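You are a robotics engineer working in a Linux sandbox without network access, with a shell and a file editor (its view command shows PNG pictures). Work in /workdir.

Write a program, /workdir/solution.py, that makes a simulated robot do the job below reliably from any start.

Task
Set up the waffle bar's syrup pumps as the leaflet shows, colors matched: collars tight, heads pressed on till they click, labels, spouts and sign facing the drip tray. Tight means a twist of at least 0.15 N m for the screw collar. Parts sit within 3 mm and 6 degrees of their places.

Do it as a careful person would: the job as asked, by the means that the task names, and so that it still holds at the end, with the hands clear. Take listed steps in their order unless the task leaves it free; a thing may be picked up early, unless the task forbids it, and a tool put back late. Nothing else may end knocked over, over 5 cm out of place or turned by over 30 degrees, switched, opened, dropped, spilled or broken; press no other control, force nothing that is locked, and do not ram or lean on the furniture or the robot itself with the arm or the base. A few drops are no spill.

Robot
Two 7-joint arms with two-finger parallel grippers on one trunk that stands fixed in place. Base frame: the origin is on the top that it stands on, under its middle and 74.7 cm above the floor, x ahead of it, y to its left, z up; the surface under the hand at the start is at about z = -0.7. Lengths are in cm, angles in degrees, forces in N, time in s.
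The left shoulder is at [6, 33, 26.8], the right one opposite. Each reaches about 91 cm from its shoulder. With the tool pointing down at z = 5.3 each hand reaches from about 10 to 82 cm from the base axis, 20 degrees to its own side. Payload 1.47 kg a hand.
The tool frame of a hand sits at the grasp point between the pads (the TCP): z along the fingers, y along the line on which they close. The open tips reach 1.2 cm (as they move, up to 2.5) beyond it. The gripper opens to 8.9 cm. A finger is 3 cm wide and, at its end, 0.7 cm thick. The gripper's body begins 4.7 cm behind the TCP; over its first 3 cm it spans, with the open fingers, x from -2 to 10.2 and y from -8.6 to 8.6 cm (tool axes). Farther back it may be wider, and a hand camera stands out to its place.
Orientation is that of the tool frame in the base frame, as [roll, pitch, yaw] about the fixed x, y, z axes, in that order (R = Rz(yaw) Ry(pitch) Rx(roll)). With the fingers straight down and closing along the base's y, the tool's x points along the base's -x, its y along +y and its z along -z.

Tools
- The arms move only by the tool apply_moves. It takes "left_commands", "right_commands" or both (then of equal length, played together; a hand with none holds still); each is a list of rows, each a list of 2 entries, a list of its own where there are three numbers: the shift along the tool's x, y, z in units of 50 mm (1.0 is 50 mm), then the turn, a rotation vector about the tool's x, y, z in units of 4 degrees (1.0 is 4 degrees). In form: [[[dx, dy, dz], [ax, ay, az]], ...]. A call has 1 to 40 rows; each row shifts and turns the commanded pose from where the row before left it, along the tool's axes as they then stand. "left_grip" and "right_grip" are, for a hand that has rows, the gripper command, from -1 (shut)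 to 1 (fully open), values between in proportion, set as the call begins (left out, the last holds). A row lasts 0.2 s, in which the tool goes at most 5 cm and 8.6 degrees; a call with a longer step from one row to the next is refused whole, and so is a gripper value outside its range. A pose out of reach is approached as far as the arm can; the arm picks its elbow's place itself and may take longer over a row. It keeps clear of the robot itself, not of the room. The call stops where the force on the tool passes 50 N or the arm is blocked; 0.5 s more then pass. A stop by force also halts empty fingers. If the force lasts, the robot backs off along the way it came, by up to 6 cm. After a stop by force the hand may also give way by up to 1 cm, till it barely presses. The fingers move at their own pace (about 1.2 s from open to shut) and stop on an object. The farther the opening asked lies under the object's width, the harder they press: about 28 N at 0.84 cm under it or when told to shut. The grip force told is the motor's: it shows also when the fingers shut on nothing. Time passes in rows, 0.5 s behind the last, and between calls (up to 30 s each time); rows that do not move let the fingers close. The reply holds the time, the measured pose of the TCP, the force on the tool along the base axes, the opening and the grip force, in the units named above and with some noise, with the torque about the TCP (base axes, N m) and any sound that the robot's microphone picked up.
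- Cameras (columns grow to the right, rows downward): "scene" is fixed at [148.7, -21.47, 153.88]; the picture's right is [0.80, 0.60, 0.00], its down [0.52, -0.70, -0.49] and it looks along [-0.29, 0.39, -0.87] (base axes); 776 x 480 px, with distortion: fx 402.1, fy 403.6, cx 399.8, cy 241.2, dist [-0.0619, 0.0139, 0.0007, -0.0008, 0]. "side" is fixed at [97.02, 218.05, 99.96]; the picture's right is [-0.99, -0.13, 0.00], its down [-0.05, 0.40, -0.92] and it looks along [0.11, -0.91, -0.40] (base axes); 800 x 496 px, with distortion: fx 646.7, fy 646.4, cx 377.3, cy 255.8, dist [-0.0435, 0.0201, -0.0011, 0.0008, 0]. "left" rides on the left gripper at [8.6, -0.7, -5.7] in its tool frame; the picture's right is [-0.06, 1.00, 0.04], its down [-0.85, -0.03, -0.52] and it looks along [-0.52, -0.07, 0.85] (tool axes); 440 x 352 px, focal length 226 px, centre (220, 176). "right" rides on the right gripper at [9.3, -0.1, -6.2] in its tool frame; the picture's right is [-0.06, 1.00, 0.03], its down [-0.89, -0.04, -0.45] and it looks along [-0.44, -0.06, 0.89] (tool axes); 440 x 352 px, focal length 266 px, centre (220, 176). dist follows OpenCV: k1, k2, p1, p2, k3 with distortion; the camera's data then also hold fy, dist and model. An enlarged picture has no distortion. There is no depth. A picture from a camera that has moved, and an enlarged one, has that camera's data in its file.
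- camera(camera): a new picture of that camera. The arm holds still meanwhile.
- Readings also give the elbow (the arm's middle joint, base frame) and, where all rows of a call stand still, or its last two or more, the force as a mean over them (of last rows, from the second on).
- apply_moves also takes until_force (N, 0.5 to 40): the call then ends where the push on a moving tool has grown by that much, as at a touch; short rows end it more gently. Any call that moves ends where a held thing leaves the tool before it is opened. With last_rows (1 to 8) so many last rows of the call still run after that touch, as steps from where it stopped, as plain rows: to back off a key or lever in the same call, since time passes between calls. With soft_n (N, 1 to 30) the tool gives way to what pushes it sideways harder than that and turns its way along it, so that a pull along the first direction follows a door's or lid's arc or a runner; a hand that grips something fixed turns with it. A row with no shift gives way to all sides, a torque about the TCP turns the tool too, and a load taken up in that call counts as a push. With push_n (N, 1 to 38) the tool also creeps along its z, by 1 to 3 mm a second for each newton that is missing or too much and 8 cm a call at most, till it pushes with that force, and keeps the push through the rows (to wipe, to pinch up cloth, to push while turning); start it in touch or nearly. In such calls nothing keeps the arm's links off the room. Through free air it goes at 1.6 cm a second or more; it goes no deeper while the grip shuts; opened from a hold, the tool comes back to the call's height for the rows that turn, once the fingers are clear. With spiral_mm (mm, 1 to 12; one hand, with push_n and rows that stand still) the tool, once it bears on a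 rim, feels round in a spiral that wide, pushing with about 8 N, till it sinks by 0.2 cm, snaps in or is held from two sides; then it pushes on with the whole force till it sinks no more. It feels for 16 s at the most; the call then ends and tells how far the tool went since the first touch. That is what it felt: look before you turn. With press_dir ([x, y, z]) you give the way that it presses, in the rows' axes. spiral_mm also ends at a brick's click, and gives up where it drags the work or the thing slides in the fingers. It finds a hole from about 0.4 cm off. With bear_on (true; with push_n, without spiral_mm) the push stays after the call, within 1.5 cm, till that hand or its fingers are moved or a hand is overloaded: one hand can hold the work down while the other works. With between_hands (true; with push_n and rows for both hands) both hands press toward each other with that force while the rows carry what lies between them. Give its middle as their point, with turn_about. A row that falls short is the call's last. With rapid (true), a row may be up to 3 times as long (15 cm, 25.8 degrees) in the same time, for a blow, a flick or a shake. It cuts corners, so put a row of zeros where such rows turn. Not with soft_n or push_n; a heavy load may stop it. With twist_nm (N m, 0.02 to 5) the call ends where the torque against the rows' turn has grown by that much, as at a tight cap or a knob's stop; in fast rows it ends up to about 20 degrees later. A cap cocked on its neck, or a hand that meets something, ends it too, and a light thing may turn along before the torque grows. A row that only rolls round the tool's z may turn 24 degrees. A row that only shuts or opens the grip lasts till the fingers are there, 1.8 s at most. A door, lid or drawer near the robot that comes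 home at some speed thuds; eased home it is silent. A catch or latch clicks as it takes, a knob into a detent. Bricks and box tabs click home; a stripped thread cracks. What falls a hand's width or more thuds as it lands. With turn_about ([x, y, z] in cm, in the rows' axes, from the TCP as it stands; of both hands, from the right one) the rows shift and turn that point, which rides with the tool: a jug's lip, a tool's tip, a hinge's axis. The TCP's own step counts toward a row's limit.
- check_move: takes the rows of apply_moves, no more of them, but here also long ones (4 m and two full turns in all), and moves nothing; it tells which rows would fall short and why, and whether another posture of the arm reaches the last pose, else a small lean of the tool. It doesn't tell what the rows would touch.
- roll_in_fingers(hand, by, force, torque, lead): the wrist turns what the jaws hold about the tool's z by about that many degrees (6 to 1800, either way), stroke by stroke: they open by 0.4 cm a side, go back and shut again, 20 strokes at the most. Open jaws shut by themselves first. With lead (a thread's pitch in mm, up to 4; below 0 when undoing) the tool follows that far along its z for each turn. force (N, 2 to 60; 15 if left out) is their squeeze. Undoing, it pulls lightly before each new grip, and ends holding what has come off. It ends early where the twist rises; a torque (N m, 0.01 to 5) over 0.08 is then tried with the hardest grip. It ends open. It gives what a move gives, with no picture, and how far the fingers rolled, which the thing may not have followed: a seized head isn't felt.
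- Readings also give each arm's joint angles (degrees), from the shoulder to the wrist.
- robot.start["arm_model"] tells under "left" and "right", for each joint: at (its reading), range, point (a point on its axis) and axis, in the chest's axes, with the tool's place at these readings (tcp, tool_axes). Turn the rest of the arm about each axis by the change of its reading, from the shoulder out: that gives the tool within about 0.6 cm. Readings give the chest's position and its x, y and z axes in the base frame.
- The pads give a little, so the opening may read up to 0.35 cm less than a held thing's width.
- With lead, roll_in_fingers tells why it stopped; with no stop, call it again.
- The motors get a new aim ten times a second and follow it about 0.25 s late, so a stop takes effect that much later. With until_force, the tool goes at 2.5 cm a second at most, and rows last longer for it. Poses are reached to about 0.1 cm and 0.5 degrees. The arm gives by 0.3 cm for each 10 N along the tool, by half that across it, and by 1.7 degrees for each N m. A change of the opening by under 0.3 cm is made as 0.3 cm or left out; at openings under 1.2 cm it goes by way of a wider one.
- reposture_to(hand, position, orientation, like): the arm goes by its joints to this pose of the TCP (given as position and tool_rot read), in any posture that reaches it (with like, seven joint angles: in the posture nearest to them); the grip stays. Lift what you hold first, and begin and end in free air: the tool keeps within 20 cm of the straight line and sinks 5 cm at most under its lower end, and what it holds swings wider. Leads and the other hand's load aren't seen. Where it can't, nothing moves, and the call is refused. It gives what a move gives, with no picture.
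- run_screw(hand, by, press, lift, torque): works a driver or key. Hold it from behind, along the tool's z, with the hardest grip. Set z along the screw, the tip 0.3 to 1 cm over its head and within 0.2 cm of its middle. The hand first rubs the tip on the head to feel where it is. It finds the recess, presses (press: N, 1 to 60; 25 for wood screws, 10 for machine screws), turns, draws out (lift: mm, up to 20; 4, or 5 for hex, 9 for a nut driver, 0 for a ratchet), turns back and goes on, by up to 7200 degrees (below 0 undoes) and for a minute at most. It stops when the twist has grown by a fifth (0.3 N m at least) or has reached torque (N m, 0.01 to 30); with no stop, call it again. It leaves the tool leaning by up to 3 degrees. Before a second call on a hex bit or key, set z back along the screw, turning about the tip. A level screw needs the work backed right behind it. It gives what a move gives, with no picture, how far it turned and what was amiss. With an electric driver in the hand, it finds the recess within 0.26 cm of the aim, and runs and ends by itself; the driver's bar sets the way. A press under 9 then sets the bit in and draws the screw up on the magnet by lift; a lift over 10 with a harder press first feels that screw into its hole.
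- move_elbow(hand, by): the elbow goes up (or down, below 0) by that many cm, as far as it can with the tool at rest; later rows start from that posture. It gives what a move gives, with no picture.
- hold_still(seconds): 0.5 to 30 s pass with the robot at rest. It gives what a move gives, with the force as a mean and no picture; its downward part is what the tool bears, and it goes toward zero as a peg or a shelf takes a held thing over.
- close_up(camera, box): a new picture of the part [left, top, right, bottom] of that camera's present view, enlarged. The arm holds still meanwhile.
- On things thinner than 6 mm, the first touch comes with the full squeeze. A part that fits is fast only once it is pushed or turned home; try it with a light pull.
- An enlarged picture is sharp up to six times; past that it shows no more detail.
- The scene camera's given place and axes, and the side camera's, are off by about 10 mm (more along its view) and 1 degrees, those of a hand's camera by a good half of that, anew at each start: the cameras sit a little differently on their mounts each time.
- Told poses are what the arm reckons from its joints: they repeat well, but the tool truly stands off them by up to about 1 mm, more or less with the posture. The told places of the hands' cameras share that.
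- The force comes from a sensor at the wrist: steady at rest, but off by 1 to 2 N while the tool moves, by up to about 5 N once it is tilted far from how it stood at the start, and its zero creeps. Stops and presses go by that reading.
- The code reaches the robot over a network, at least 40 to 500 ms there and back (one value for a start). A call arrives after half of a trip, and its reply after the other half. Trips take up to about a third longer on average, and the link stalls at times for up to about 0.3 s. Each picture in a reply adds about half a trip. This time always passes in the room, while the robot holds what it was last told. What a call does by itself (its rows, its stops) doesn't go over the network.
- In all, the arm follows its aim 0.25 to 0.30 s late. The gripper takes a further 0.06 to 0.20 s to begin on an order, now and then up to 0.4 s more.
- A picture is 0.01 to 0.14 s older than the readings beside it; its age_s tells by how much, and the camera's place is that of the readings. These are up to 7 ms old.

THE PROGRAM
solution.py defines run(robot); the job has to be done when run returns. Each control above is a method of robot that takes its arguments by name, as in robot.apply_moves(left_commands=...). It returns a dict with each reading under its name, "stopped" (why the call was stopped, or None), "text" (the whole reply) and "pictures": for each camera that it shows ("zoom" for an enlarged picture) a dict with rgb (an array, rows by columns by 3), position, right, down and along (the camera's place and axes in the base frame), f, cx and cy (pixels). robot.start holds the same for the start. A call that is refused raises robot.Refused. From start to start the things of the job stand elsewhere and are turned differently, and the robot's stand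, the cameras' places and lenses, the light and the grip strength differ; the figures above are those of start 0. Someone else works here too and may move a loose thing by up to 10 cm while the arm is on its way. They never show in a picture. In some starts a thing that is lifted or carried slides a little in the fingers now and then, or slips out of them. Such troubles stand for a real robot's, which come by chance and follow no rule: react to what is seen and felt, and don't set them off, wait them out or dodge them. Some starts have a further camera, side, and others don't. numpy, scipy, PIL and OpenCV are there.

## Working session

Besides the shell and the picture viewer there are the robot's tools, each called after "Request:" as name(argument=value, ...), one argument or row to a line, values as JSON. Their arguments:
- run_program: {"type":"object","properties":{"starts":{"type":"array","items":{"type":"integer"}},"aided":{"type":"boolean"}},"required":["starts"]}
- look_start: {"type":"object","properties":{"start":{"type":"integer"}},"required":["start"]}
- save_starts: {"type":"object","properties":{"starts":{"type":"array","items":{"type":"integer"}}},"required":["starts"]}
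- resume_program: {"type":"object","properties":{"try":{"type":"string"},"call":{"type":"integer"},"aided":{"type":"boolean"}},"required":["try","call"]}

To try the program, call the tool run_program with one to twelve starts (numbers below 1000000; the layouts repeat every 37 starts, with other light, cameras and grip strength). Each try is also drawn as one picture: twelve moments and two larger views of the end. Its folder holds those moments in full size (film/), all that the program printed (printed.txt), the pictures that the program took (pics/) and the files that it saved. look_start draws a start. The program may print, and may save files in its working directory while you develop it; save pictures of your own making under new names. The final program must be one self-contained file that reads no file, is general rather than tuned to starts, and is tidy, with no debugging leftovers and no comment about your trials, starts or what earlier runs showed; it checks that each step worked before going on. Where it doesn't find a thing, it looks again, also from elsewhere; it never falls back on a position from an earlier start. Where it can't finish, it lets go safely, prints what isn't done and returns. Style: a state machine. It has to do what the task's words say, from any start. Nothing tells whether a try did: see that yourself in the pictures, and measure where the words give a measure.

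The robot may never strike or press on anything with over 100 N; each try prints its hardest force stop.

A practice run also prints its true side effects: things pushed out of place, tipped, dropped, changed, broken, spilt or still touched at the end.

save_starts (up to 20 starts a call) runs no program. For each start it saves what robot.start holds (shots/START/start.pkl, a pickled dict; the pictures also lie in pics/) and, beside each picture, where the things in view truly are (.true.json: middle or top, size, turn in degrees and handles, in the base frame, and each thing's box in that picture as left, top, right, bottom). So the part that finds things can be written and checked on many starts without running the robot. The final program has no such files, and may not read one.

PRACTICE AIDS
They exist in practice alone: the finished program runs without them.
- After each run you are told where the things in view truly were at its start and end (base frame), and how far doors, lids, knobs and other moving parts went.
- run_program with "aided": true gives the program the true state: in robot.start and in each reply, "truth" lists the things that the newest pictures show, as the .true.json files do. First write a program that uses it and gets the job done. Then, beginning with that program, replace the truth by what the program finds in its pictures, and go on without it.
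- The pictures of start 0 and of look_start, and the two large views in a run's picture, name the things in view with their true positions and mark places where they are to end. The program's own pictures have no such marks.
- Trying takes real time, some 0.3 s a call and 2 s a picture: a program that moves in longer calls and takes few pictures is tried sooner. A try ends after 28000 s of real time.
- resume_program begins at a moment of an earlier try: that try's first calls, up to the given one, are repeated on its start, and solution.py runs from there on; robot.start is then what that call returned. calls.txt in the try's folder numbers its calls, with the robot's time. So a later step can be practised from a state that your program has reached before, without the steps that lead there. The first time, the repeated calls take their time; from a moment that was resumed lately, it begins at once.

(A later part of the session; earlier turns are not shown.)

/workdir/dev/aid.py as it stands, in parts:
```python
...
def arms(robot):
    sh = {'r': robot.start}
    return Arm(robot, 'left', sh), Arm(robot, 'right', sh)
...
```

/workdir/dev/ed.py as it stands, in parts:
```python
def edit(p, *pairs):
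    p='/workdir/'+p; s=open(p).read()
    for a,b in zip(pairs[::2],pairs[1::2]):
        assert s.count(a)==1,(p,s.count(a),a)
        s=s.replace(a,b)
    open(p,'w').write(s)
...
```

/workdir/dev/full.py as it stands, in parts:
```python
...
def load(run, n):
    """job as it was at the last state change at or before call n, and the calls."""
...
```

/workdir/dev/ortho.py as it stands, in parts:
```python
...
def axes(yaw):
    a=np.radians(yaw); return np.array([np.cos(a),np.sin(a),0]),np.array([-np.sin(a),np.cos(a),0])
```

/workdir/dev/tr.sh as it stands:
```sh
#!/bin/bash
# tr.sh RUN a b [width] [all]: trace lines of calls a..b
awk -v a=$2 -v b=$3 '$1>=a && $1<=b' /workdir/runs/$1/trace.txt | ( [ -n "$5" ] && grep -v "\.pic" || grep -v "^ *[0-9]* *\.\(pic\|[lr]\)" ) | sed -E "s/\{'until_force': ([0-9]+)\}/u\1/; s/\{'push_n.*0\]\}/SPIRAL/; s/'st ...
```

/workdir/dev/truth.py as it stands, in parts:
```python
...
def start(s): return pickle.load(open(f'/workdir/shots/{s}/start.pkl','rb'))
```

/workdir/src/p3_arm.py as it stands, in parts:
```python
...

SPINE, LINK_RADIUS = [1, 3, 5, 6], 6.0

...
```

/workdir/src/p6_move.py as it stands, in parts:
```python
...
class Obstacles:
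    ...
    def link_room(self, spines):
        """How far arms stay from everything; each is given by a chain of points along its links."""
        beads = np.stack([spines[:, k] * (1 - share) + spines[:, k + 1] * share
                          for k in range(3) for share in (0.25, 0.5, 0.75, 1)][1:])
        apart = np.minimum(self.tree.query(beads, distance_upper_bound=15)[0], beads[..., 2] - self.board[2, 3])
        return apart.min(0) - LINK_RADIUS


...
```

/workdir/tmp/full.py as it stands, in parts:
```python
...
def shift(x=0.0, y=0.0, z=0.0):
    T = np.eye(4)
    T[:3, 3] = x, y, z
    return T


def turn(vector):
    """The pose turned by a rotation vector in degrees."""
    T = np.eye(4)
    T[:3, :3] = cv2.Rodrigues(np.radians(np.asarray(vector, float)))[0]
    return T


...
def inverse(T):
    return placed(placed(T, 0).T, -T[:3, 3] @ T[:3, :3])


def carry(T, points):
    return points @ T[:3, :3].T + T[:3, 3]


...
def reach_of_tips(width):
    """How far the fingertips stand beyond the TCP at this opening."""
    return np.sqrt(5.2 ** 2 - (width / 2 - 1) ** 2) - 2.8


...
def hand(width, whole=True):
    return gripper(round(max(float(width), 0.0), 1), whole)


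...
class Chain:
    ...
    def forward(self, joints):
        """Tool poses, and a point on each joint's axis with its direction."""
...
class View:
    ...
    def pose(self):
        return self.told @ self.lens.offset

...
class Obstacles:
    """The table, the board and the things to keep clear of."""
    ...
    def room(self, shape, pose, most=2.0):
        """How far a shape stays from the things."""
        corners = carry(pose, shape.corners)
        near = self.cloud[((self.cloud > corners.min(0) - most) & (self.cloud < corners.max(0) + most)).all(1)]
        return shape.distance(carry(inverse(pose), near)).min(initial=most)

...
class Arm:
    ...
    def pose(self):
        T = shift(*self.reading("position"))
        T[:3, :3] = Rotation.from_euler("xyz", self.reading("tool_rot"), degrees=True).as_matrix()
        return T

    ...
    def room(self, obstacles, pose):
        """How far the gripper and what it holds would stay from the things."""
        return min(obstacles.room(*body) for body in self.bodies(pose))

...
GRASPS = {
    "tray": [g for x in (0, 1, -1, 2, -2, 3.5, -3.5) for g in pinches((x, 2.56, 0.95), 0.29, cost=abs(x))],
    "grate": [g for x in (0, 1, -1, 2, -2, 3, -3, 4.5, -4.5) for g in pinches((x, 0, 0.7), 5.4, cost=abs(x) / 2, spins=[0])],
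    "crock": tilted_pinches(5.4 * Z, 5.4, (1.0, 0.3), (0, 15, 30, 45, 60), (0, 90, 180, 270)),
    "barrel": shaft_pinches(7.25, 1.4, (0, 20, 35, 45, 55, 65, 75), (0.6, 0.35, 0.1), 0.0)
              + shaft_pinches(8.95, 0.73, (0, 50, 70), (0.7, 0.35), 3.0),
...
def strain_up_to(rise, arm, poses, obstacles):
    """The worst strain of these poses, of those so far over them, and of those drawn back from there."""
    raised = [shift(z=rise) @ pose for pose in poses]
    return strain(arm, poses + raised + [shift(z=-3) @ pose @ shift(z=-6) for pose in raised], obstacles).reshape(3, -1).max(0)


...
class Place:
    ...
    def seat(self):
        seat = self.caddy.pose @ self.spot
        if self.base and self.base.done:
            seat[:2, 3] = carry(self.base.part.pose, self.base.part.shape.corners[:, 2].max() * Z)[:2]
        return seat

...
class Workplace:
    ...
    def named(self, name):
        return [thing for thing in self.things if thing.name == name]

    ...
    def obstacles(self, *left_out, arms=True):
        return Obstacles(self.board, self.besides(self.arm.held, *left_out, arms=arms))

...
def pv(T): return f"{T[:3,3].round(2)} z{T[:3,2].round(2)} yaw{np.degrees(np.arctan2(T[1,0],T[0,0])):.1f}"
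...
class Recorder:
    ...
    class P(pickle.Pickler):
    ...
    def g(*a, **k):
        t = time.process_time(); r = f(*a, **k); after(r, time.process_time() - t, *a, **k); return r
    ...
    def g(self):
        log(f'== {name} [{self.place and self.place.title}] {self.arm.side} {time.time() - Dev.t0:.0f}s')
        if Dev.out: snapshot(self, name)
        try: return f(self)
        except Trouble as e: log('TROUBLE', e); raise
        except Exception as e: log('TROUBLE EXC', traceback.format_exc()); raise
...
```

```bash
cd /workdir && dev/tr.sh 027_start210 84 108 260 all; ls runs/027_start210; cat dev/t_plan.py; cat dev/t_route.py; cat dev/v.py
```

```text
 84 .l repos 0 [60.64, 16.91, 16.7] [-179.8, 20.5, 101.7] F [0.4, -0.6, 0.0] w 8.89 
 86 .l repos 0 [53.78, 4.06, 16.65] [-179.9, 20.6, -158.4] F [0.0, 0.0, -0.1] w 8.89 
 88 .l repos 0 [64.64, 6.22, 19.19] [179.6, -3.4, -38.2] F [-0.2, -0.3, 0.1] w 8.89 
 89 search grate [0.87, 0.84, 0.81, 0.15] [67.2 1.4 0.84] z[0.05 0. 1. ] yaw92.7 ERR[0.04 -0.1 0.14] tilt 2.7/0 yaw 92.0 2.5s
 90 .l repos 0 [58.44, -2.1, 16.85] [-179.7, 20.6, -158.2] F [-0.1, -0.3, -0.1] w 8.89 
 92 .l repos 0 [65.37, 10.68, 16.84] [-179.7, 20.5, 101.8] F [-0.2, -0.4, -0.1] w 8.89 
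 94 !l repos 0 [69.64, 0.81, 19.42] [179.5, -3.6, -18.5] F [0.0, -0.2, -0.6] w 8.89 {'the left upper arm leant on something, up to 32 N': '', 'hardest press of base, trunk or arm so far': '31 N'}
 95 search grate [0.83, 0.51, 0.46, 0.42] [67.26 1.39 0.74] z[-0.01 -0.01 1. ] yaw92.2 ERR[0.06 -0.12 0.04] tilt 0.8/0 yaw 92.0 2.3s
 95 refine grate [67.25 1.46 0.72] z[-0. -0. 1.] yaw92.2 ERR[0.05 -0.04 0.02] tilt 0.0/0 yaw 92.0
 95 misfit [16.37 1.9 0.7 ]
 95 == plan [grate] left 608s
 95 plan_pick left 6.2 [67.25 1.46 3.54] z[0. 0. -1.] yaw92.2 7.6000000000000005 0.6s
 95 == pick [grate] left 609s
 96 !l apply 1 {'left_grip': 0.71} [69.64, 0.79, 19.42] [179.5, -3.8, -18.1] F [0.2, -0.2, 0.0] w 7.59 {'the left upper arm leant on something, up to 20 N': '', 'hardest press of base, trunk or arm so far': '31 N'}
 97 !l repos 0 [67.24, 1.47, 13.78] [179.8, -0.1, 92.2] F [0.2, -0.2, 0.5] w 7.59 {'the left upper arm leant on something, up to 18 N': '', 'hardest press of base, trunk or arm so far': '31 N'}
 98 !l apply 13 u10 [67.26, 1.48, 7.49] [179.8, -0.1, 92.1] F [-0.2, -0.2, -0.1] w 7.59 {'hardest press of base, trunk or arm so far': '31 N'}
 99 fit pick 1 share 0.41 [0.04 0.16 -0. ] 0.4
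 99 fit pick 3 share 0.45 [0.01 -0.04 0.02] 0.9
 99 refine grate [67.26 1.52 0.72] z[-0. 0. 1.] yaw92.2 ERR[0.06 0.02 0.02] tilt 0.0/0 yaw 92.0
 100 !l apply 1 {'left_grip': 0.71} [67.27, 1.48, 7.53] [179.8, -0.1, 92.1] F [-0.1, -0.1, 0.0] w 7.59 {'hardest press of base, trunk or arm so far': '31 N'}
 101 !l apply 1 [67.27, 1.48, 7.52] [179.8, -0.1, 92.1] F [0.0, -0.2, 0.1] w 7.59 {'hardest press of base, trunk or arm so far': '31 N'}
 102 !l apply 14 u5 [67.3, 1.53, 3.57] [179.7, 0.0, 92.1] F [0.0, -0.5, 0.1] w 7.59 {'the left upper arm leant on something, up to 17 N': '', 'hardest press of base, trunk or arm so far': '31 N'}
 103 !l apply 1 {'left_grip': -1.0} [67.24, 1.46, 3.53] [179.9, 0.2, 92.0] F [-0.4, 0.0, 0.1] w 5.41 {'the left upper arm leant on something, up to 22 N': '', 'hardest press of base, trunk or arm so far': '31 N'}
 104 fit __init__ 1 share 0.73 [-0.04 0.05 -0.12] 0.3
 105 !l apply 8 u20 [67.23, 1.55, 7.0] [179.9, 0.2, 92.0] F [0.1, -0.3, -1.2] w 5.41 {'the left upper arm leant on something, up to 16 N': '', 'hardest press of base, trunk or arm so far': '31 N'}
 105 == carry_over [grate] left 636s
 106 !l apply 4 [67.26, 1.54, 14.99] [-180.0, 0.1, 92.0] F [-0.3, -0.1, -1.2] w 5.41 {'hardest press of base, trunk or arm so far': '31 N'}
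 107 !l repos 0 [50.87, 0.97, 15.04] [-179.9, -0.1, -87.0] F [-0.1, -0.4, -1.1] w 5.41 {'hardest press of base, trunk or arm so far': '31 N'}
 108 !l apply 15 u10 [50.86, 1.0, 7.52] [-179.9, -0.1, -86.9] F [0.1, -0.3, -0.8] w 5.41 {'hardest press of base, trunk or arm so far': '31 N'}
calls.pkl
calls.txt
film
film.png
pics
printed.txt
solution.py
states.pkl
trace.txt
"""python -m dev.t_plan RUN n: why no grasp?"""
from dev.full import *
job,calls,st=load(sys.argv[1],int(sys.argv[2])); B=inverse(job.board); part=job.place.part; place=job.place
print(st['name'],part.name,carry(B,part.pose[:3,3]).round(2),(B@part.pose)[:3,2].round(2))
for t in job.things:
    if t is not part and np.linalg.norm(t.middle-part.middle)<13: print('  near',t.name,carry(B,t.pose[:3,3]).round(2),(B@t.pose)[:3,2].round(2))
if place.fitting.spins is ALL_ROUND: part.pose = frame(part.pose[:3, 3], Z + 0.01 * X, part.pose[:3, 2])
O=job.obstacles(part,arms=False); arm=job.arm
for nm,G in (('grasps',GRASPS[part.name]),('passes',PASSES.get(part.name,[]))):
    a=[g for g in G if angle((part.pose@g.pose)[:3,2],-Z)<66]; b=[g for g in a if O.headroom(hand(g.width),part.pose@g.pose)>.15]
    if not b: print(nm,len(G),len(a),0); continue
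    T=[part.pose@g.pose for g in b]; c=strain_up_to(CRUISE,arm,T,O)
    R=np.array([[O.room(hand(g.width),t),O.room(hand(g.width+.7),t),min(O.room(hand(g.width+.7),s@t) for s in back_along(t)+[shift(z=2),shift(z=5)])] for g,t in zip(b,T)])
    print(nm,len(G),len(a),len(b),np.isfinite(c).sum(),(R>0).sum(0))
    for i in np.argsort(-R.min(1))[:4]: print('   ',R[i].round(2),c[i].round(1),pv(B@T[i]),round(plan_place(arm,inverse(b[i].pose),b[i].width,place,O)[0],1))
V=pics(job,calls,st['n']-7,st['n'])
montage([draw(v,job.things,job.things) for v in V],len(V),'tmp/m.png',None,.5)
"""python -m dev.t_route RUN n: why pick has no route"""
from dev.full import *
run,n=sys.argv[1],int(sys.argv[2])
job,calls,st=load(run,n)
print(st['name'],st['n'])
if st['name']=='plan':
    job.use=lambda arm: setattr(job,'arm',arm); job.plan()
arm,part,grasp=job.arm,job.place.part,job.grasp
print('part',pv(part.pose),'aside',job.aside)
hover = grasp.pose @ shift(z=min(carry(inverse(grasp.pose), part.shape.corners)[:, 2].min(), 0) - 4)
goal=part.pose@hover; ob=job.obstacles()
for nm,pose in (('aim',arm.aim),('goal',goal)):
    print(nm,pv(pose))
    ends=[shift(z=max(CRUISE - arm.height(ob, pose), 0) + rise) @ pose for rise in RISES]
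    j,r,_=arm.chain.solve(ends)
    for e,jj,rr in zip(ends,j,r): print('  ',e[2,3].round(1),jj.round(),rr,round(arm.room(ob,e),1))
    if nm=='aim': j0=j[0]
print(arm.reading('joint angles'))
poses, points, _ = arm.chain.forward(np.linspace(j0, j[0], 12))
print(np.round([arm.height(ob,p) for p in poses],1), np.round([arm.room(ob,p) for p in poses],1), ob.link_room(points[:,SPINE]).round(1))
"""python -m dev.v RUN a b [n] [scale] [raw]: pictures of calls a..b with the things as known at call n (default b)."""
from dev.full import *
run, a, b = sys.argv[1], int(sys.argv[2]), int(sys.argv[3])
n = int(sys.argv[4]) if len(sys.argv) > 4 else b
sc = float(sys.argv[5]) if len(sys.argv) > 5 else 1
job, calls, st = load(run, n); V = pics(job, calls, a, b)
T = [] if len(sys.argv) > 6 else job.things
montage([draw(v, T, T) for v in V], min(len(V), int(4 / sc)), 'tmp/m.png', [v.n for v in V], sc / 2)
```

```bash
cd /workdir && grep -c "leant" runs/02[3-7]*/trace.txt | grep -v ":0"; python - <<'E'
import pickle,numpy as np
s=pickle.load(open('shots/0/start.pkl','rb'))
m=s['arm_model']['left']
for k in m: print(k, np.round(m[k],2).tolist())
E
```

```text
runs/026_start166/trace.txt:1
runs/026_start167/trace.txt:1
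runs/027_start210/trace.txt:6
at [48.47, -29.18, -26.31, 127.64, -12.75, 79.31, -152.49]
range [[-175.0, 175.0], [-116.0, 118.0], [-175.0, 175.0], [-3.0, 181.0], [-175.0, 175.0], [-95.0, 178.0], [-175.0, 175.0]]
point [[6.0, 33.0, 0.0], [6.0, 33.0, 0.0], [-3.47, 43.7, 25.58], [0.99, 42.16, 27.88], [32.87, 27.46, 28.9], [32.87, 27.46, 28.9], [39.6, 23.96, 19.19]]
axis [[0.0, 0.0, -1.0], [0.75, 0.66, 0.0], [0.32, -0.36, -0.87], [0.41, 0.88, -0.22], [-0.87, 0.45, 0.19], [0.46, 0.89, 0.0], [0.0, -0.0, 1.0]]Traceback (most recent call last):
  File "<stdin>", line 4, in <module>
    return _wrapfunc(a, 'round', decimals=decimals, out=out)
    return _wrapit(obj, method, *args, **kwds)
    result = getattr(arr, method)(*args, **kwds)
numpy._core._exceptions._UFuncOutputCastingError: Cannot cast ufunc 'multiply' output from dtype('float64') to dtype('bool') with casting rule 'same_kind'
```

```bash
cd /workdir && cat > dev/t_x.py <<'E'
from dev.full import *
for run in ['027_start210','026_start166','026_start167']:
    job,calls,st=load(run,70)
    L=job.named('leaflet')[0]
    print(run,'leaflet',pv(L.pose),[a.chain.shy for a in job.arms])
    tree=cKDTree(carry(L.pose,L.shape.skin))
    for k in sorted(calls):
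        r=calls[k][3]
        if isinstance(r,dict) and calls[k][1]!='close_up':
            le=[key for key in r if 'leant' in key]
            if le:
                for kk in (k-1,k):
                    side=le[0].split()[1]; arm=job.arms[side=='left']
                    j=np.array(calls[kk][3][side+'_joint angles']); T,P,A=arm.chain.forward(j[None])
                    beads=P[0,1]+np.linspace(0,1,9)[:,None]*(P[0,3]-P[0,1])
                    print(kk,le if kk==k else '',j.round(),'elbow',P[0,3].round(1),tree.query(beads)[0].round(1))
E
python -m dev.t_x; ls runs/027_start210/film; grep leant runs/026_start16[67]/trace.txt | cut -c1-250
```

```text
027_start210 leaflet [20.14  6.65  0.25] z[-0. -0.  1.] yaw94.4 [-90.0, 0.0]
93  [ 12.  28.   4.  92.  21.  52. 105.] elbow [24.  28.7 50.1] [ 8.6  7.8  8.   9.8 12.4 15.5 18.8 22.2 25.8]
94 ['the left upper arm leant on something, up to 32 N'] [26. 57.  2. 37. -2. 82.  9.] elbow [30.6 20.8 38.3] [ 8.6  6.2  4.2  4.9  7.7 10.8 13.9 17.2 20.4]
95  [26. 57.  2. 37. -2. 82.  9.] elbow [30.6 20.8 38.3] [ 8.6  6.2  4.2  4.9  7.7 10.8 13.9 17.2 20.4]
96 ['the left upper arm leant on something, up to 20 N'] [26. 56.  2. 38. -2. 82.  9.] elbow [30.4 20.8 38.6] [ 8.6  6.2  4.2  5.   7.8 10.9 14.  17.3 20.5]
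96  [26. 56.  2. 38. -2. 82.  9.] elbow [30.4 20.8 38.6] [ 8.6  6.2  4.2  5.   7.8 10.9 14.  17.3 20.5]
97 ['the left upper arm leant on something, up to 18 N'] [ 28.  52.  -1.  55.   0.  73. 119.] elbow [29.2 20.9 40.9] [ 8.6  6.4  4.8  5.7  8.4 11.4 14.5 17.8 21. ]
101  [ 28.  54.  -1.  60.   1.  65. 119.] elbow [29.8 20.5 39.5] [ 8.6  6.2  4.4  5.2  7.9 11.  14.1 17.4 20.5]
102 ['the left upper arm leant on something, up to 17 N'] [ 28.  58.  -1.  62.   1.  61. 119.] elbow [30.4 20.2 38.1] [ 8.6  6.1  4.1  4.8  7.6 10.6 13.7 16.9 20.1]
102  [ 28.  58.  -1.  62.   1.  61. 119.] elbow [30.4 20.2 38.1] [ 8.6  6.1  4.1  4.8  7.6 10.6 13.7 16.9 20.1]
103 ['the left upper arm leant on something, up to 22 N'] [ 28.  58.  -1.  62.   1.  61. 119.] elbow [30.4 20.3 38.1] [ 8.6  6.1  4.1  4.8  7.6 10.6 13.7 17.  20.1]
104  [ 28.  58.  -1.  62.   1.  61. 119.] elbow [30.4 20.3 38.1] [ 8.6  6.1  4.1  4.8  7.6 10.6 13.7 17.  20.1]
105 ['the left upper arm leant on something, up to 16 N'] [ 28.  55.  -1.  61.   1.  64. 119.] elbow [29.9 20.5 39.5] [ 8.6  6.2  4.4  5.2  7.9 11.  14.1 17.4 20.5]
026_start166 leaflet [20.23  2.19  0.28] z[-0. -0.  1.] yaw88.5 [-90.0, -18.0]
0  [  72.  -34.  -58.  126.  -30.   76. -153.] elbow [ 5.8 48.  52.5] [12.8 15.  17.7 20.5 23.5 26.7 30.1 33.5 36.9]
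1 ['the left upper arm leant on something, up to 4 N'] [-39. -17.  -1. 123.  -0.  74.  51.] elbow [ 3.1 30.8 56.3] [12.8 13.9 15.6 17.7 20.3 23.2 26.3 29.5 32.9]
026_start167 leaflet [17.47  0.02 -0.35] z[-0. -0.  1.] yaw99.6 [-27.0, 9.0]
30  [-16. -41.  -1. 141.   3.  62. -15.] elbow [-8.8 28.9 52.3] [13.5 14.  15.4 17.5 20.1 23.  26.1 29.4 32.8]
31 ['the left upper arm leant on something, up to 5 N'] [  33.   20.    5.   88.    7.   80. -142.] elbow [18.2 24.7 52.6] [13.5 12.8 13.2 14.5 16.6 19.2 22.1 25.3 28.5]
00_0s.png
01_44s.png
02_130s.png
03_192s.png
04_274s.png
05_399s.png
06_622s.png
07_875s.png
08_1107s.png
09_1321s.png
10_1647s.png
11_1885s.png
runs/026_start166/trace.txt:   1    !l repos 0  [35.99, 58.05, 29.99] [179.9, -0.1, 90.2] F [-0.1, -0.2, 0.5] w 8.88 {'the left upper arm leant on something, up to 4 N': ''}
runs/026_start167/trace.txt:  31    !l repos 0  [47.32, -2.16, 24.42] [-178.1, -10.9, -178.0] F [-0.2, 0.2, -0.4] w 8.89 {'the left upper arm leant on something, up to 5 N': ''}
```

View /workdir/runs/027_start210/film.png

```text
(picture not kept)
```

```bash
cd /workdir && cat > dev/t_x.py <<'E'
from dev.full import *
import glob
rows=[]
for f in sorted(glob.glob('runs/02[67]_*')):
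    run=f[5:]
    job,calls,st=load(run,70)
    L=job.named('leaflet')[0]
    ridge=carry(L.pose,np.array([[x,5.8,26.5] for x in np.linspace(-21,21,85)]))
    tree=cKDTree(ridge)
    best=[]
    for k in sorted(calls):
        r=calls[k][3]
        if isinstance(r,dict) and calls[k][1]!='close_up':
            le=[key for key in r if 'leant' in key]
            for arm in job.arms:
                j=np.array(r[arm.side+'_joint angles']); T,P,A=arm.chain.forward(j[None])
                inward=-A[0,1]*arm.outward*np.sign(arm.chain.axes[1][1]) 
                s=np.linspace(0,1,30)[:,None]
                d0=tree.query(P[0,1]+s*(P[0,3]-P[0,1]))[0].min()
                d1=tree.query(P[0,1]+s*(P[0,2]-P[0,1]))[0].min()
                H=P[0,1]+8.5*inward
                d2=tree.query(H+s*(P[0,1]+0.66*(P[0,2]-P[0,1])-H))[0].min()
                best.append((round(d0,1),round(d1,1),round(d2,1),k,arm.side,j[:2].round().tolist(),bool(le)))
    best.sort()
    print(run,[round(float(tree.query(a.shoulder)[0]),1) for a in job.arms],[b for b in best if not b[-1]][:1], sorted([b for b in best if not b[-1]],key=lambda b:b[2])[:1])
    if '210' in run:
        for b in best[:16]: print('    ',b)
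E
python -m dev.t_x | sed 's/np.float64//g'
```

```text
026_start149 [16.6, 12.7] [((8.8), (10.2), (10.8), 35, 'left', [36.0, 41.0], False)] [((12.7), (12.7), (4.6), 37, 'left', [-38.0, -17.0], False)]
026_start150 [19.4, 11.7] [((8.5), (9.3), (6.2), 245, 'left', [-4.0, 52.0], False)] [((11.7), (11.7), (3.3), 501, 'left', [-51.0, -4.0], False)]
026_start151 [15.6, 13.2] [((8.7), (10.9), (11.4), 309, 'right', [68.0, 46.0], False)] [((13.2), (13.2), (4.8), 1, 'left', [-38.0, -17.0], False)]
026_start156 [26.6, 14.1] [((8.7), (10.2), (7.6), 270, 'left', [-32.0, 58.0], False)] [((8.7), (10.2), (7.6), 270, 'left', [-32.0, 58.0], False)]
026_start158 [20.7, 12.4] [((8.1), (9.3), (7.5), 638, 'left', [11.0, 49.0], False)] [((12.4), (12.4), (4.5), 667, 'left', [-39.0, -17.0], False)]
026_start162 [19.1, 13.4] [((7.3), (9.0), (8.7), 76, 'left', [17.0, 49.0], False)] [((13.4), (13.4), (6.4), 1, 'left', [-38.0, -17.0], False)]
026_start165 [11.8, 16.5] [((8.3), (9.5), (8.4), 95, 'right', [29.0, 47.0], False)] [((11.8), (11.8), (3.5), 18, 'right', [-37.0, -17.0], False)]
026_start166 [16.4, 13.2] [((9.1), (10.7), (11.4), 113, 'left', [44.0, 36.0], False)] [((13.2), (13.2), (4.7), 190, 'left', [-39.0, -17.0], False)]
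026_start167 [14.6, 13.4] [((9.3), (11.0), (12.8), 139, 'right', [33.0, 47.0], False)] [((13.4), (13.4), (5.0), 27, 'left', [-11.0, -17.0], False)]
026_start175 [22.7, 11.0] [((5.6), (7.1), (8.1), 132, 'left', [26.0, 51.0], False)] [((11.0), (11.0), (3.9), 333, 'left', [-45.0, -29.0], False)]
026_start176 [12.1, 20.0] [((6.5), (8.2), (8.9), 83, 'right', [28.0, 48.0], False)] [((12.1), (12.1), (5.3), 138, 'right', [-38.0, -1.0], False)]
026_start182 [15.5, 13.3] [((7.4), (9.6), (9.4), 690, 'right', [47.0, 54.0], False)] [((13.3), (13.3), (4.8), 293, 'left', [-37.0, -6.0], False)]
027_start196 [12.0, 14.5] [((9.2), (10.3), (9.5), 566, 'right', [43.0, 37.0], False)] [((14.5), (14.5), (6.0), 41, 'left', [-23.0, -42.0], False)]
027_start197 [17.1, 15.5] [((9.8), (11.7), (10.8), 389, 'left', [42.0, 46.0], False)] [((15.5), (15.5), (7.1), 589, 'left', [-28.0, -13.0], False)]
027_start198 [16.1, 18.4] [((9.0), (11.0), (10.4), 133, 'right', [31.0, 52.0], False)] [((16.1), (16.1), (7.9), 60, 'right', [-37.0, -17.0], False)]
027_start200 [16.0, 12.7] [((8.9), (10.5), (8.6), 448, 'right', [26.0, 58.0], False)] [((12.4), (12.5), (6.0), 224, 'left', [4.0, 31.0], False)]
027_start201 [11.6, 24.2] [((7.2), (8.6), (10.8), 246, 'right', [-3.0, 45.0], False)] [((11.6), (11.6), (3.3), 0, 'right', [95.0, -34.0], False)]
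027_start204 [14.6, 13.4] [((9.6), (11.2), (10.0), 183, 'right', [30.0, 46.0], False)] [((13.4), (13.4), (5.2), 333, 'left', [1.0, 11.0], False)]
027_start205 [15.5, 10.4] [((8.2), (8.9), (6.5), 77, 'left', [30.0, 42.0], False)] [((9.4), (9.8), (5.8), 152, 'left', [16.0, 35.0], False)]
027_start206 [17.7, 13.3] [((6.6), (8.5), (9.2), 459, 'left', [34.0, 52.0], False)] [((13.3), (13.3), (7.1), 776, 'left', [-27.0, -18.0], False)]
027_start207 [15.4, 15.6] [((10.1), (12.0), (12.0), 35, 'left', [34.0, 41.0], False)] [((15.4), (15.4), (6.9), 110, 'right', [-20.0, -30.0], False)]
027_start208 [12.9, 16.8] [((8.1), (9.6), (8.2), 65, 'right', [26.0, 48.0], False)] [((12.9), (12.9), (6.8), 177, 'right', [-13.0, -24.0], False)]
027_start209 [18.0, 10.3] [((7.4), (8.2), (6.2), 76, 'left', [35.0, 48.0], False)] [((9.8), (9.5), (4.6), 285, 'left', [12.0, 47.0], False)]
027_start210 [20.8, 8.9] [((4.3), (5.5), (5.8), 98, 'left', [28.0, 55.0], False)] [((7.6), (7.4), (4.2), 434, 'left', [-2.0, 51.0], False)]
     ((3.9), (5.1), (5.4), 102, 'left', [28.0, 58.0], True)
     ((3.9), (5.1), (5.4), 103, 'left', [28.0, 58.0], True)
     ((4.1), (5.3), (5.3), 94, 'left', [26.0, 57.0], True)
     ((4.1), (5.3), (5.4), 96, 'left', [26.0, 56.0], True)
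     ((4.3), (5.5), (5.8), 98, 'left', [28.0, 55.0], False)
     ((4.3), (5.5), (5.8), 100, 'left', [28.0, 54.0], False)
     ((4.3), (5.5), (5.8), 101, 'left', [28.0, 54.0], False)
     ((4.3), (5.5), (5.8), 105, 'left', [28.0, 55.0], True)
     ((4.7), (5.8), (6.2), 97, 'left', [28.0, 52.0], True)
     ((4.7), (5.8), (6.2), 106, 'left', [28.0, 51.0], False)
     ((5.8), (6.8), (6.5), 118, 'left', [21.0, 44.0], False)
     ((6.0), (6.9), (6.6), 152, 'left', [20.0, 43.0], False)
     ((6.1), (7.2), (8.7), 420, 'left', [37.0, 37.0], False)
     ((6.2), (7.2), (7.6), 80, 'left', [26.0, 38.0], False)
     ((6.3), (7.3), (8.4), 128, 'left', [32.0, 36.0], False)
     ((6.3), (7.3), (8.4), 130, 'left', [32.0, 36.0], False)
```

```bash
cd /workdir && python - <<'E'
from dev.ed import *
edit('src/p6_move.py','''        beads = np.stack([spines[:, k] * (1 - share) + spines[:, k + 1] * share
                          for k in range(3) for share in (0.25, 0.5, 0.75, 1)][1:])
        apart = np.minimum(self.tree.query(beads, distance_upper_bound=15)[0], beads[..., 2] - self.board[2, 3])
        return apart.min(0) - LINK_RADIUS''','''        beads = np.stack([spines[:, k] * (1 - share) + spines[:, k + 1] * share for k in range(3) for share in np.linspace(0.16, 1, 7)])
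        apart = np.minimum(self.tree.query(beads, distance_upper_bound=15)[0], beads[..., 2] - self.board[2, 3])
        return np.minimum(apart[:3].min(0) - SHOULDER_RADIUS, apart[3:].min(0) - LINK_RADIUS)''')
edit('src/p3_arm.py','SPINE, LINK_RADIUS = [1, 3, 5, 6], 6.0','SPINE, LINK_RADIUS, SHOULDER_RADIUS = [1, 3, 5, 6], 6.0, 5.3')
E
dev/tr.sh 027_start205 66 113 200
```

```text
 71 caddy 2 share 0.62 [-0.12 -0.02] 0.1 stray 0.13 ERR[0.03 -0.12 -0.11] tilt 0.0/0 yaw 94.0
 71 search tray [1.09] [45.49 0.77 1.11] z[0.02 0. 1. ] yaw-86.2 ERR[0.01 -0.12 -0.09] tilt 1.2/0 yaw -86.0 0.1s
 71 refine tray [45.54 0.79 1.04] z[-0. 0. 1.] yaw-86.2 ERR[0.04 -0.11 -0.16] tilt 0.0/0 yaw -86.0
 71 misfit [0.14 0.06 0.48]
 71 == choose [tray] right 522s
 71 == locate [grate] right 522s
 78 search grate [0.9, 0.69, 0.59, 0.57] [57.26 7.7 0.46] z[-0.01 -0. 1. ] yaw94.1 ERR[0.05 -0.1 -0.04] tilt 0.7/0 yaw 94.0 2.8s
 78 refine grate [57.25 7.73 0.39] z[-0. 0. 1.] yaw94.1 ERR[0.05 -0.07 -0.11] tilt 0.0/0 yaw 94.0
 78 misfit [13.61 1.9 0.16]
 78 == plan [grate] left 544s
 78 plan_pick left inf None None 0.9s
 78 plan_pick right inf None None 0.8s
 78 plan_pick left inf None None 0.7s
 78 plan_pick left inf None None 0.3s
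 78 plan_pick right inf None None 0.2s
 78 plan_pick left 1.2 [57.25 7.73 3.21] z[0. -0. -1.] yaw94.1 7.6000000000000005 0.1s
 78 == pick [grate] left 550s
 82 fit pick 1 share 0.44 [-0. 0.09 0.01] 0.9
 82 fit pick 3 share 0.48 [0. 0. 0.07] 0.9
 82 refine grate [57.29 7.22 0.39] z[-0. -0. 1.] yaw94.2 ERR[0.09 -0.58 -0.11] tilt 0.0/0 yaw 94.0
 87 fit __init__ 1 share 0.36 [0. 0.1 0.11] 0.9
 88 == put_down [grate] left 576s
 92 !l apply 21 u4 [59.02, 11.77, 3.17] [-179.8, 0.0, 94.4] F [-0.5, 0.0, 0.5] w 5.41 {'TOUCH'}
 94 == choose [grate] left 601s
 94 == locate [grate] left 601s
 102 search grate [0.92, 0.73, 0.61, 0.51] [59.02 12.32 0.45] z[-0.02 0. 1. ] yaw-85.9 ERR[0.01 0.02 -0.05] tilt 0.9/0 yaw 94.0 2.8s
 102 refine grate [59.01 12.3 0.39] z[-0. 0. 1.] yaw-85.7 ERR[0.01 0. -0.11] tilt 0.0/0 yaw 94.0
 102 misfit [17.72 1.9 0.04]
 102 == plan [grate] left 621s
 102 plan_pick left inf None None 0.8s
 102 plan_pick right inf None None 0.5s
 102 plan_pick left inf None None 0.6s
 102 plan_pick left inf None None 0.2s
 102 plan_pick right inf None None 0.1s
 102 plan_pick left 1.2 [59.01 12.3 3.21] z[0. -0. -1.] yaw94.3 7.6000000000000005 0.1s
 102 == pick [grate] left 625s
 106 fit pick 1 share 0.45 [0. 0.09 0.01] 0.8
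 106 fit pick 3 share 0.48 [-0. 0. 0.05] 0.8
 106 refine grate [59.06 11.75 0.39] z[-0. -0. 1.] yaw-85.7 ERR[0.06 -0.55 -0.11] tilt 0.0/0 yaw 94.0
 111 fit __init__ 1 share 0.34 [-0.01 0.08 0.09] 0.8
 112 == put_down [grate] left 649s
```

```bash
cd /workdir && cat > dev/t_x.py <<'E'
from dev.full import *
job,calls,st=load('027_start205',78)
place=job.place; part=place.part; B=inverse(job.board)
for t in job.things: print(t.name,t.colour,carry(B,t.pose[:3,3]).round(2),(B@t.pose)[:3,2].round(2),t.doubtful)
O=job.obstacles(part,arms=False); g=GRASPS['grate'][0]
for arm in job.arms:
    tools=[place.seat@shift(z=place.fitting.drop)@turn(s*Z)@g.pose for s in (0,180)]
    print(strain_up_to(place.fitting.entry+6,arm,tools,O))
for t in job.things:
    if t is not part:
        o=Obstacles(job.board,[t]); r=[round(o.room(hand(g.width+p),tools[0]),2) for p in (0,.7,1.4,2.2)]
        if min(r)<1: print(t.name,r)
print(pv(B@tools[0]), reach_of_tips(5.4))
E
python -m dev.t_x; python -m dev.v 027_start205 72 88 88 1
```

```text
caddy None [0. 0. 0.] [-0. -0.  1.] False
holders None [0. 0. 0.] [-0. -0.  1.] False
leaflet None [ 4.08 20.88 -0.47] [0. 0. 1.] False
sign None [-31.45   0.65   0.44] [ 0.   -0.01  1.  ] False
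grate None [  6.08 -19.98   0.  ] [-0. -0.  1.] False
tray None [ 0.04 -7.78  0.64] [-0. -0.  1.] False
head red [ 28.15 -20.07  -0.02] [-0.01  0.01  1.  ] False
head orange [46.04 -8.34 -0.63] [-0.04 -0.03  1.  ] False
head blue [47.53 -0.82 -0.77] [-0.1  -0.15  0.98] False
crock red [-22.92 -27.84   0.21] [0.   0.01 1.  ] False
crock orange [-21.15   1.08   0.13] [ 0.01 -0.    1.  ] False
crock blue [-33.53  -8.95   0.25] [0.01 0.   1.  ] False
collar None [ 40.7  -19.02   0.09] [-0.01  0.04  1.  ] False
collar None [27.57  5.19 -0.02] [ 0.   -0.02  1.  ] False
collar None [24.41 -5.5   0.01] [ 0.02 -0.01  1.  ] False
barrel None [24.58  0.31 -0.01] [-0.01  0.02  1.  ] False
barrel None [ 33.51 -20.02   0.51] [0.62 0.77 0.15] False
barrel None [35.24 -0.95  0.5 ] [-0.15  0.98  0.14] False
[inf inf]
[inf inf]
caddy [np.float64(0.12), np.float64(-0.03), np.float64(-0.32), np.float64(-0.22)]
tray [np.float64(0.67), np.float64(0.8), np.float64(0.97), np.float64(1.2)]
[ 0.04 -7.78  5.16] z[ 0.  0. -1.] yaw180.0 2.114264950122246
```

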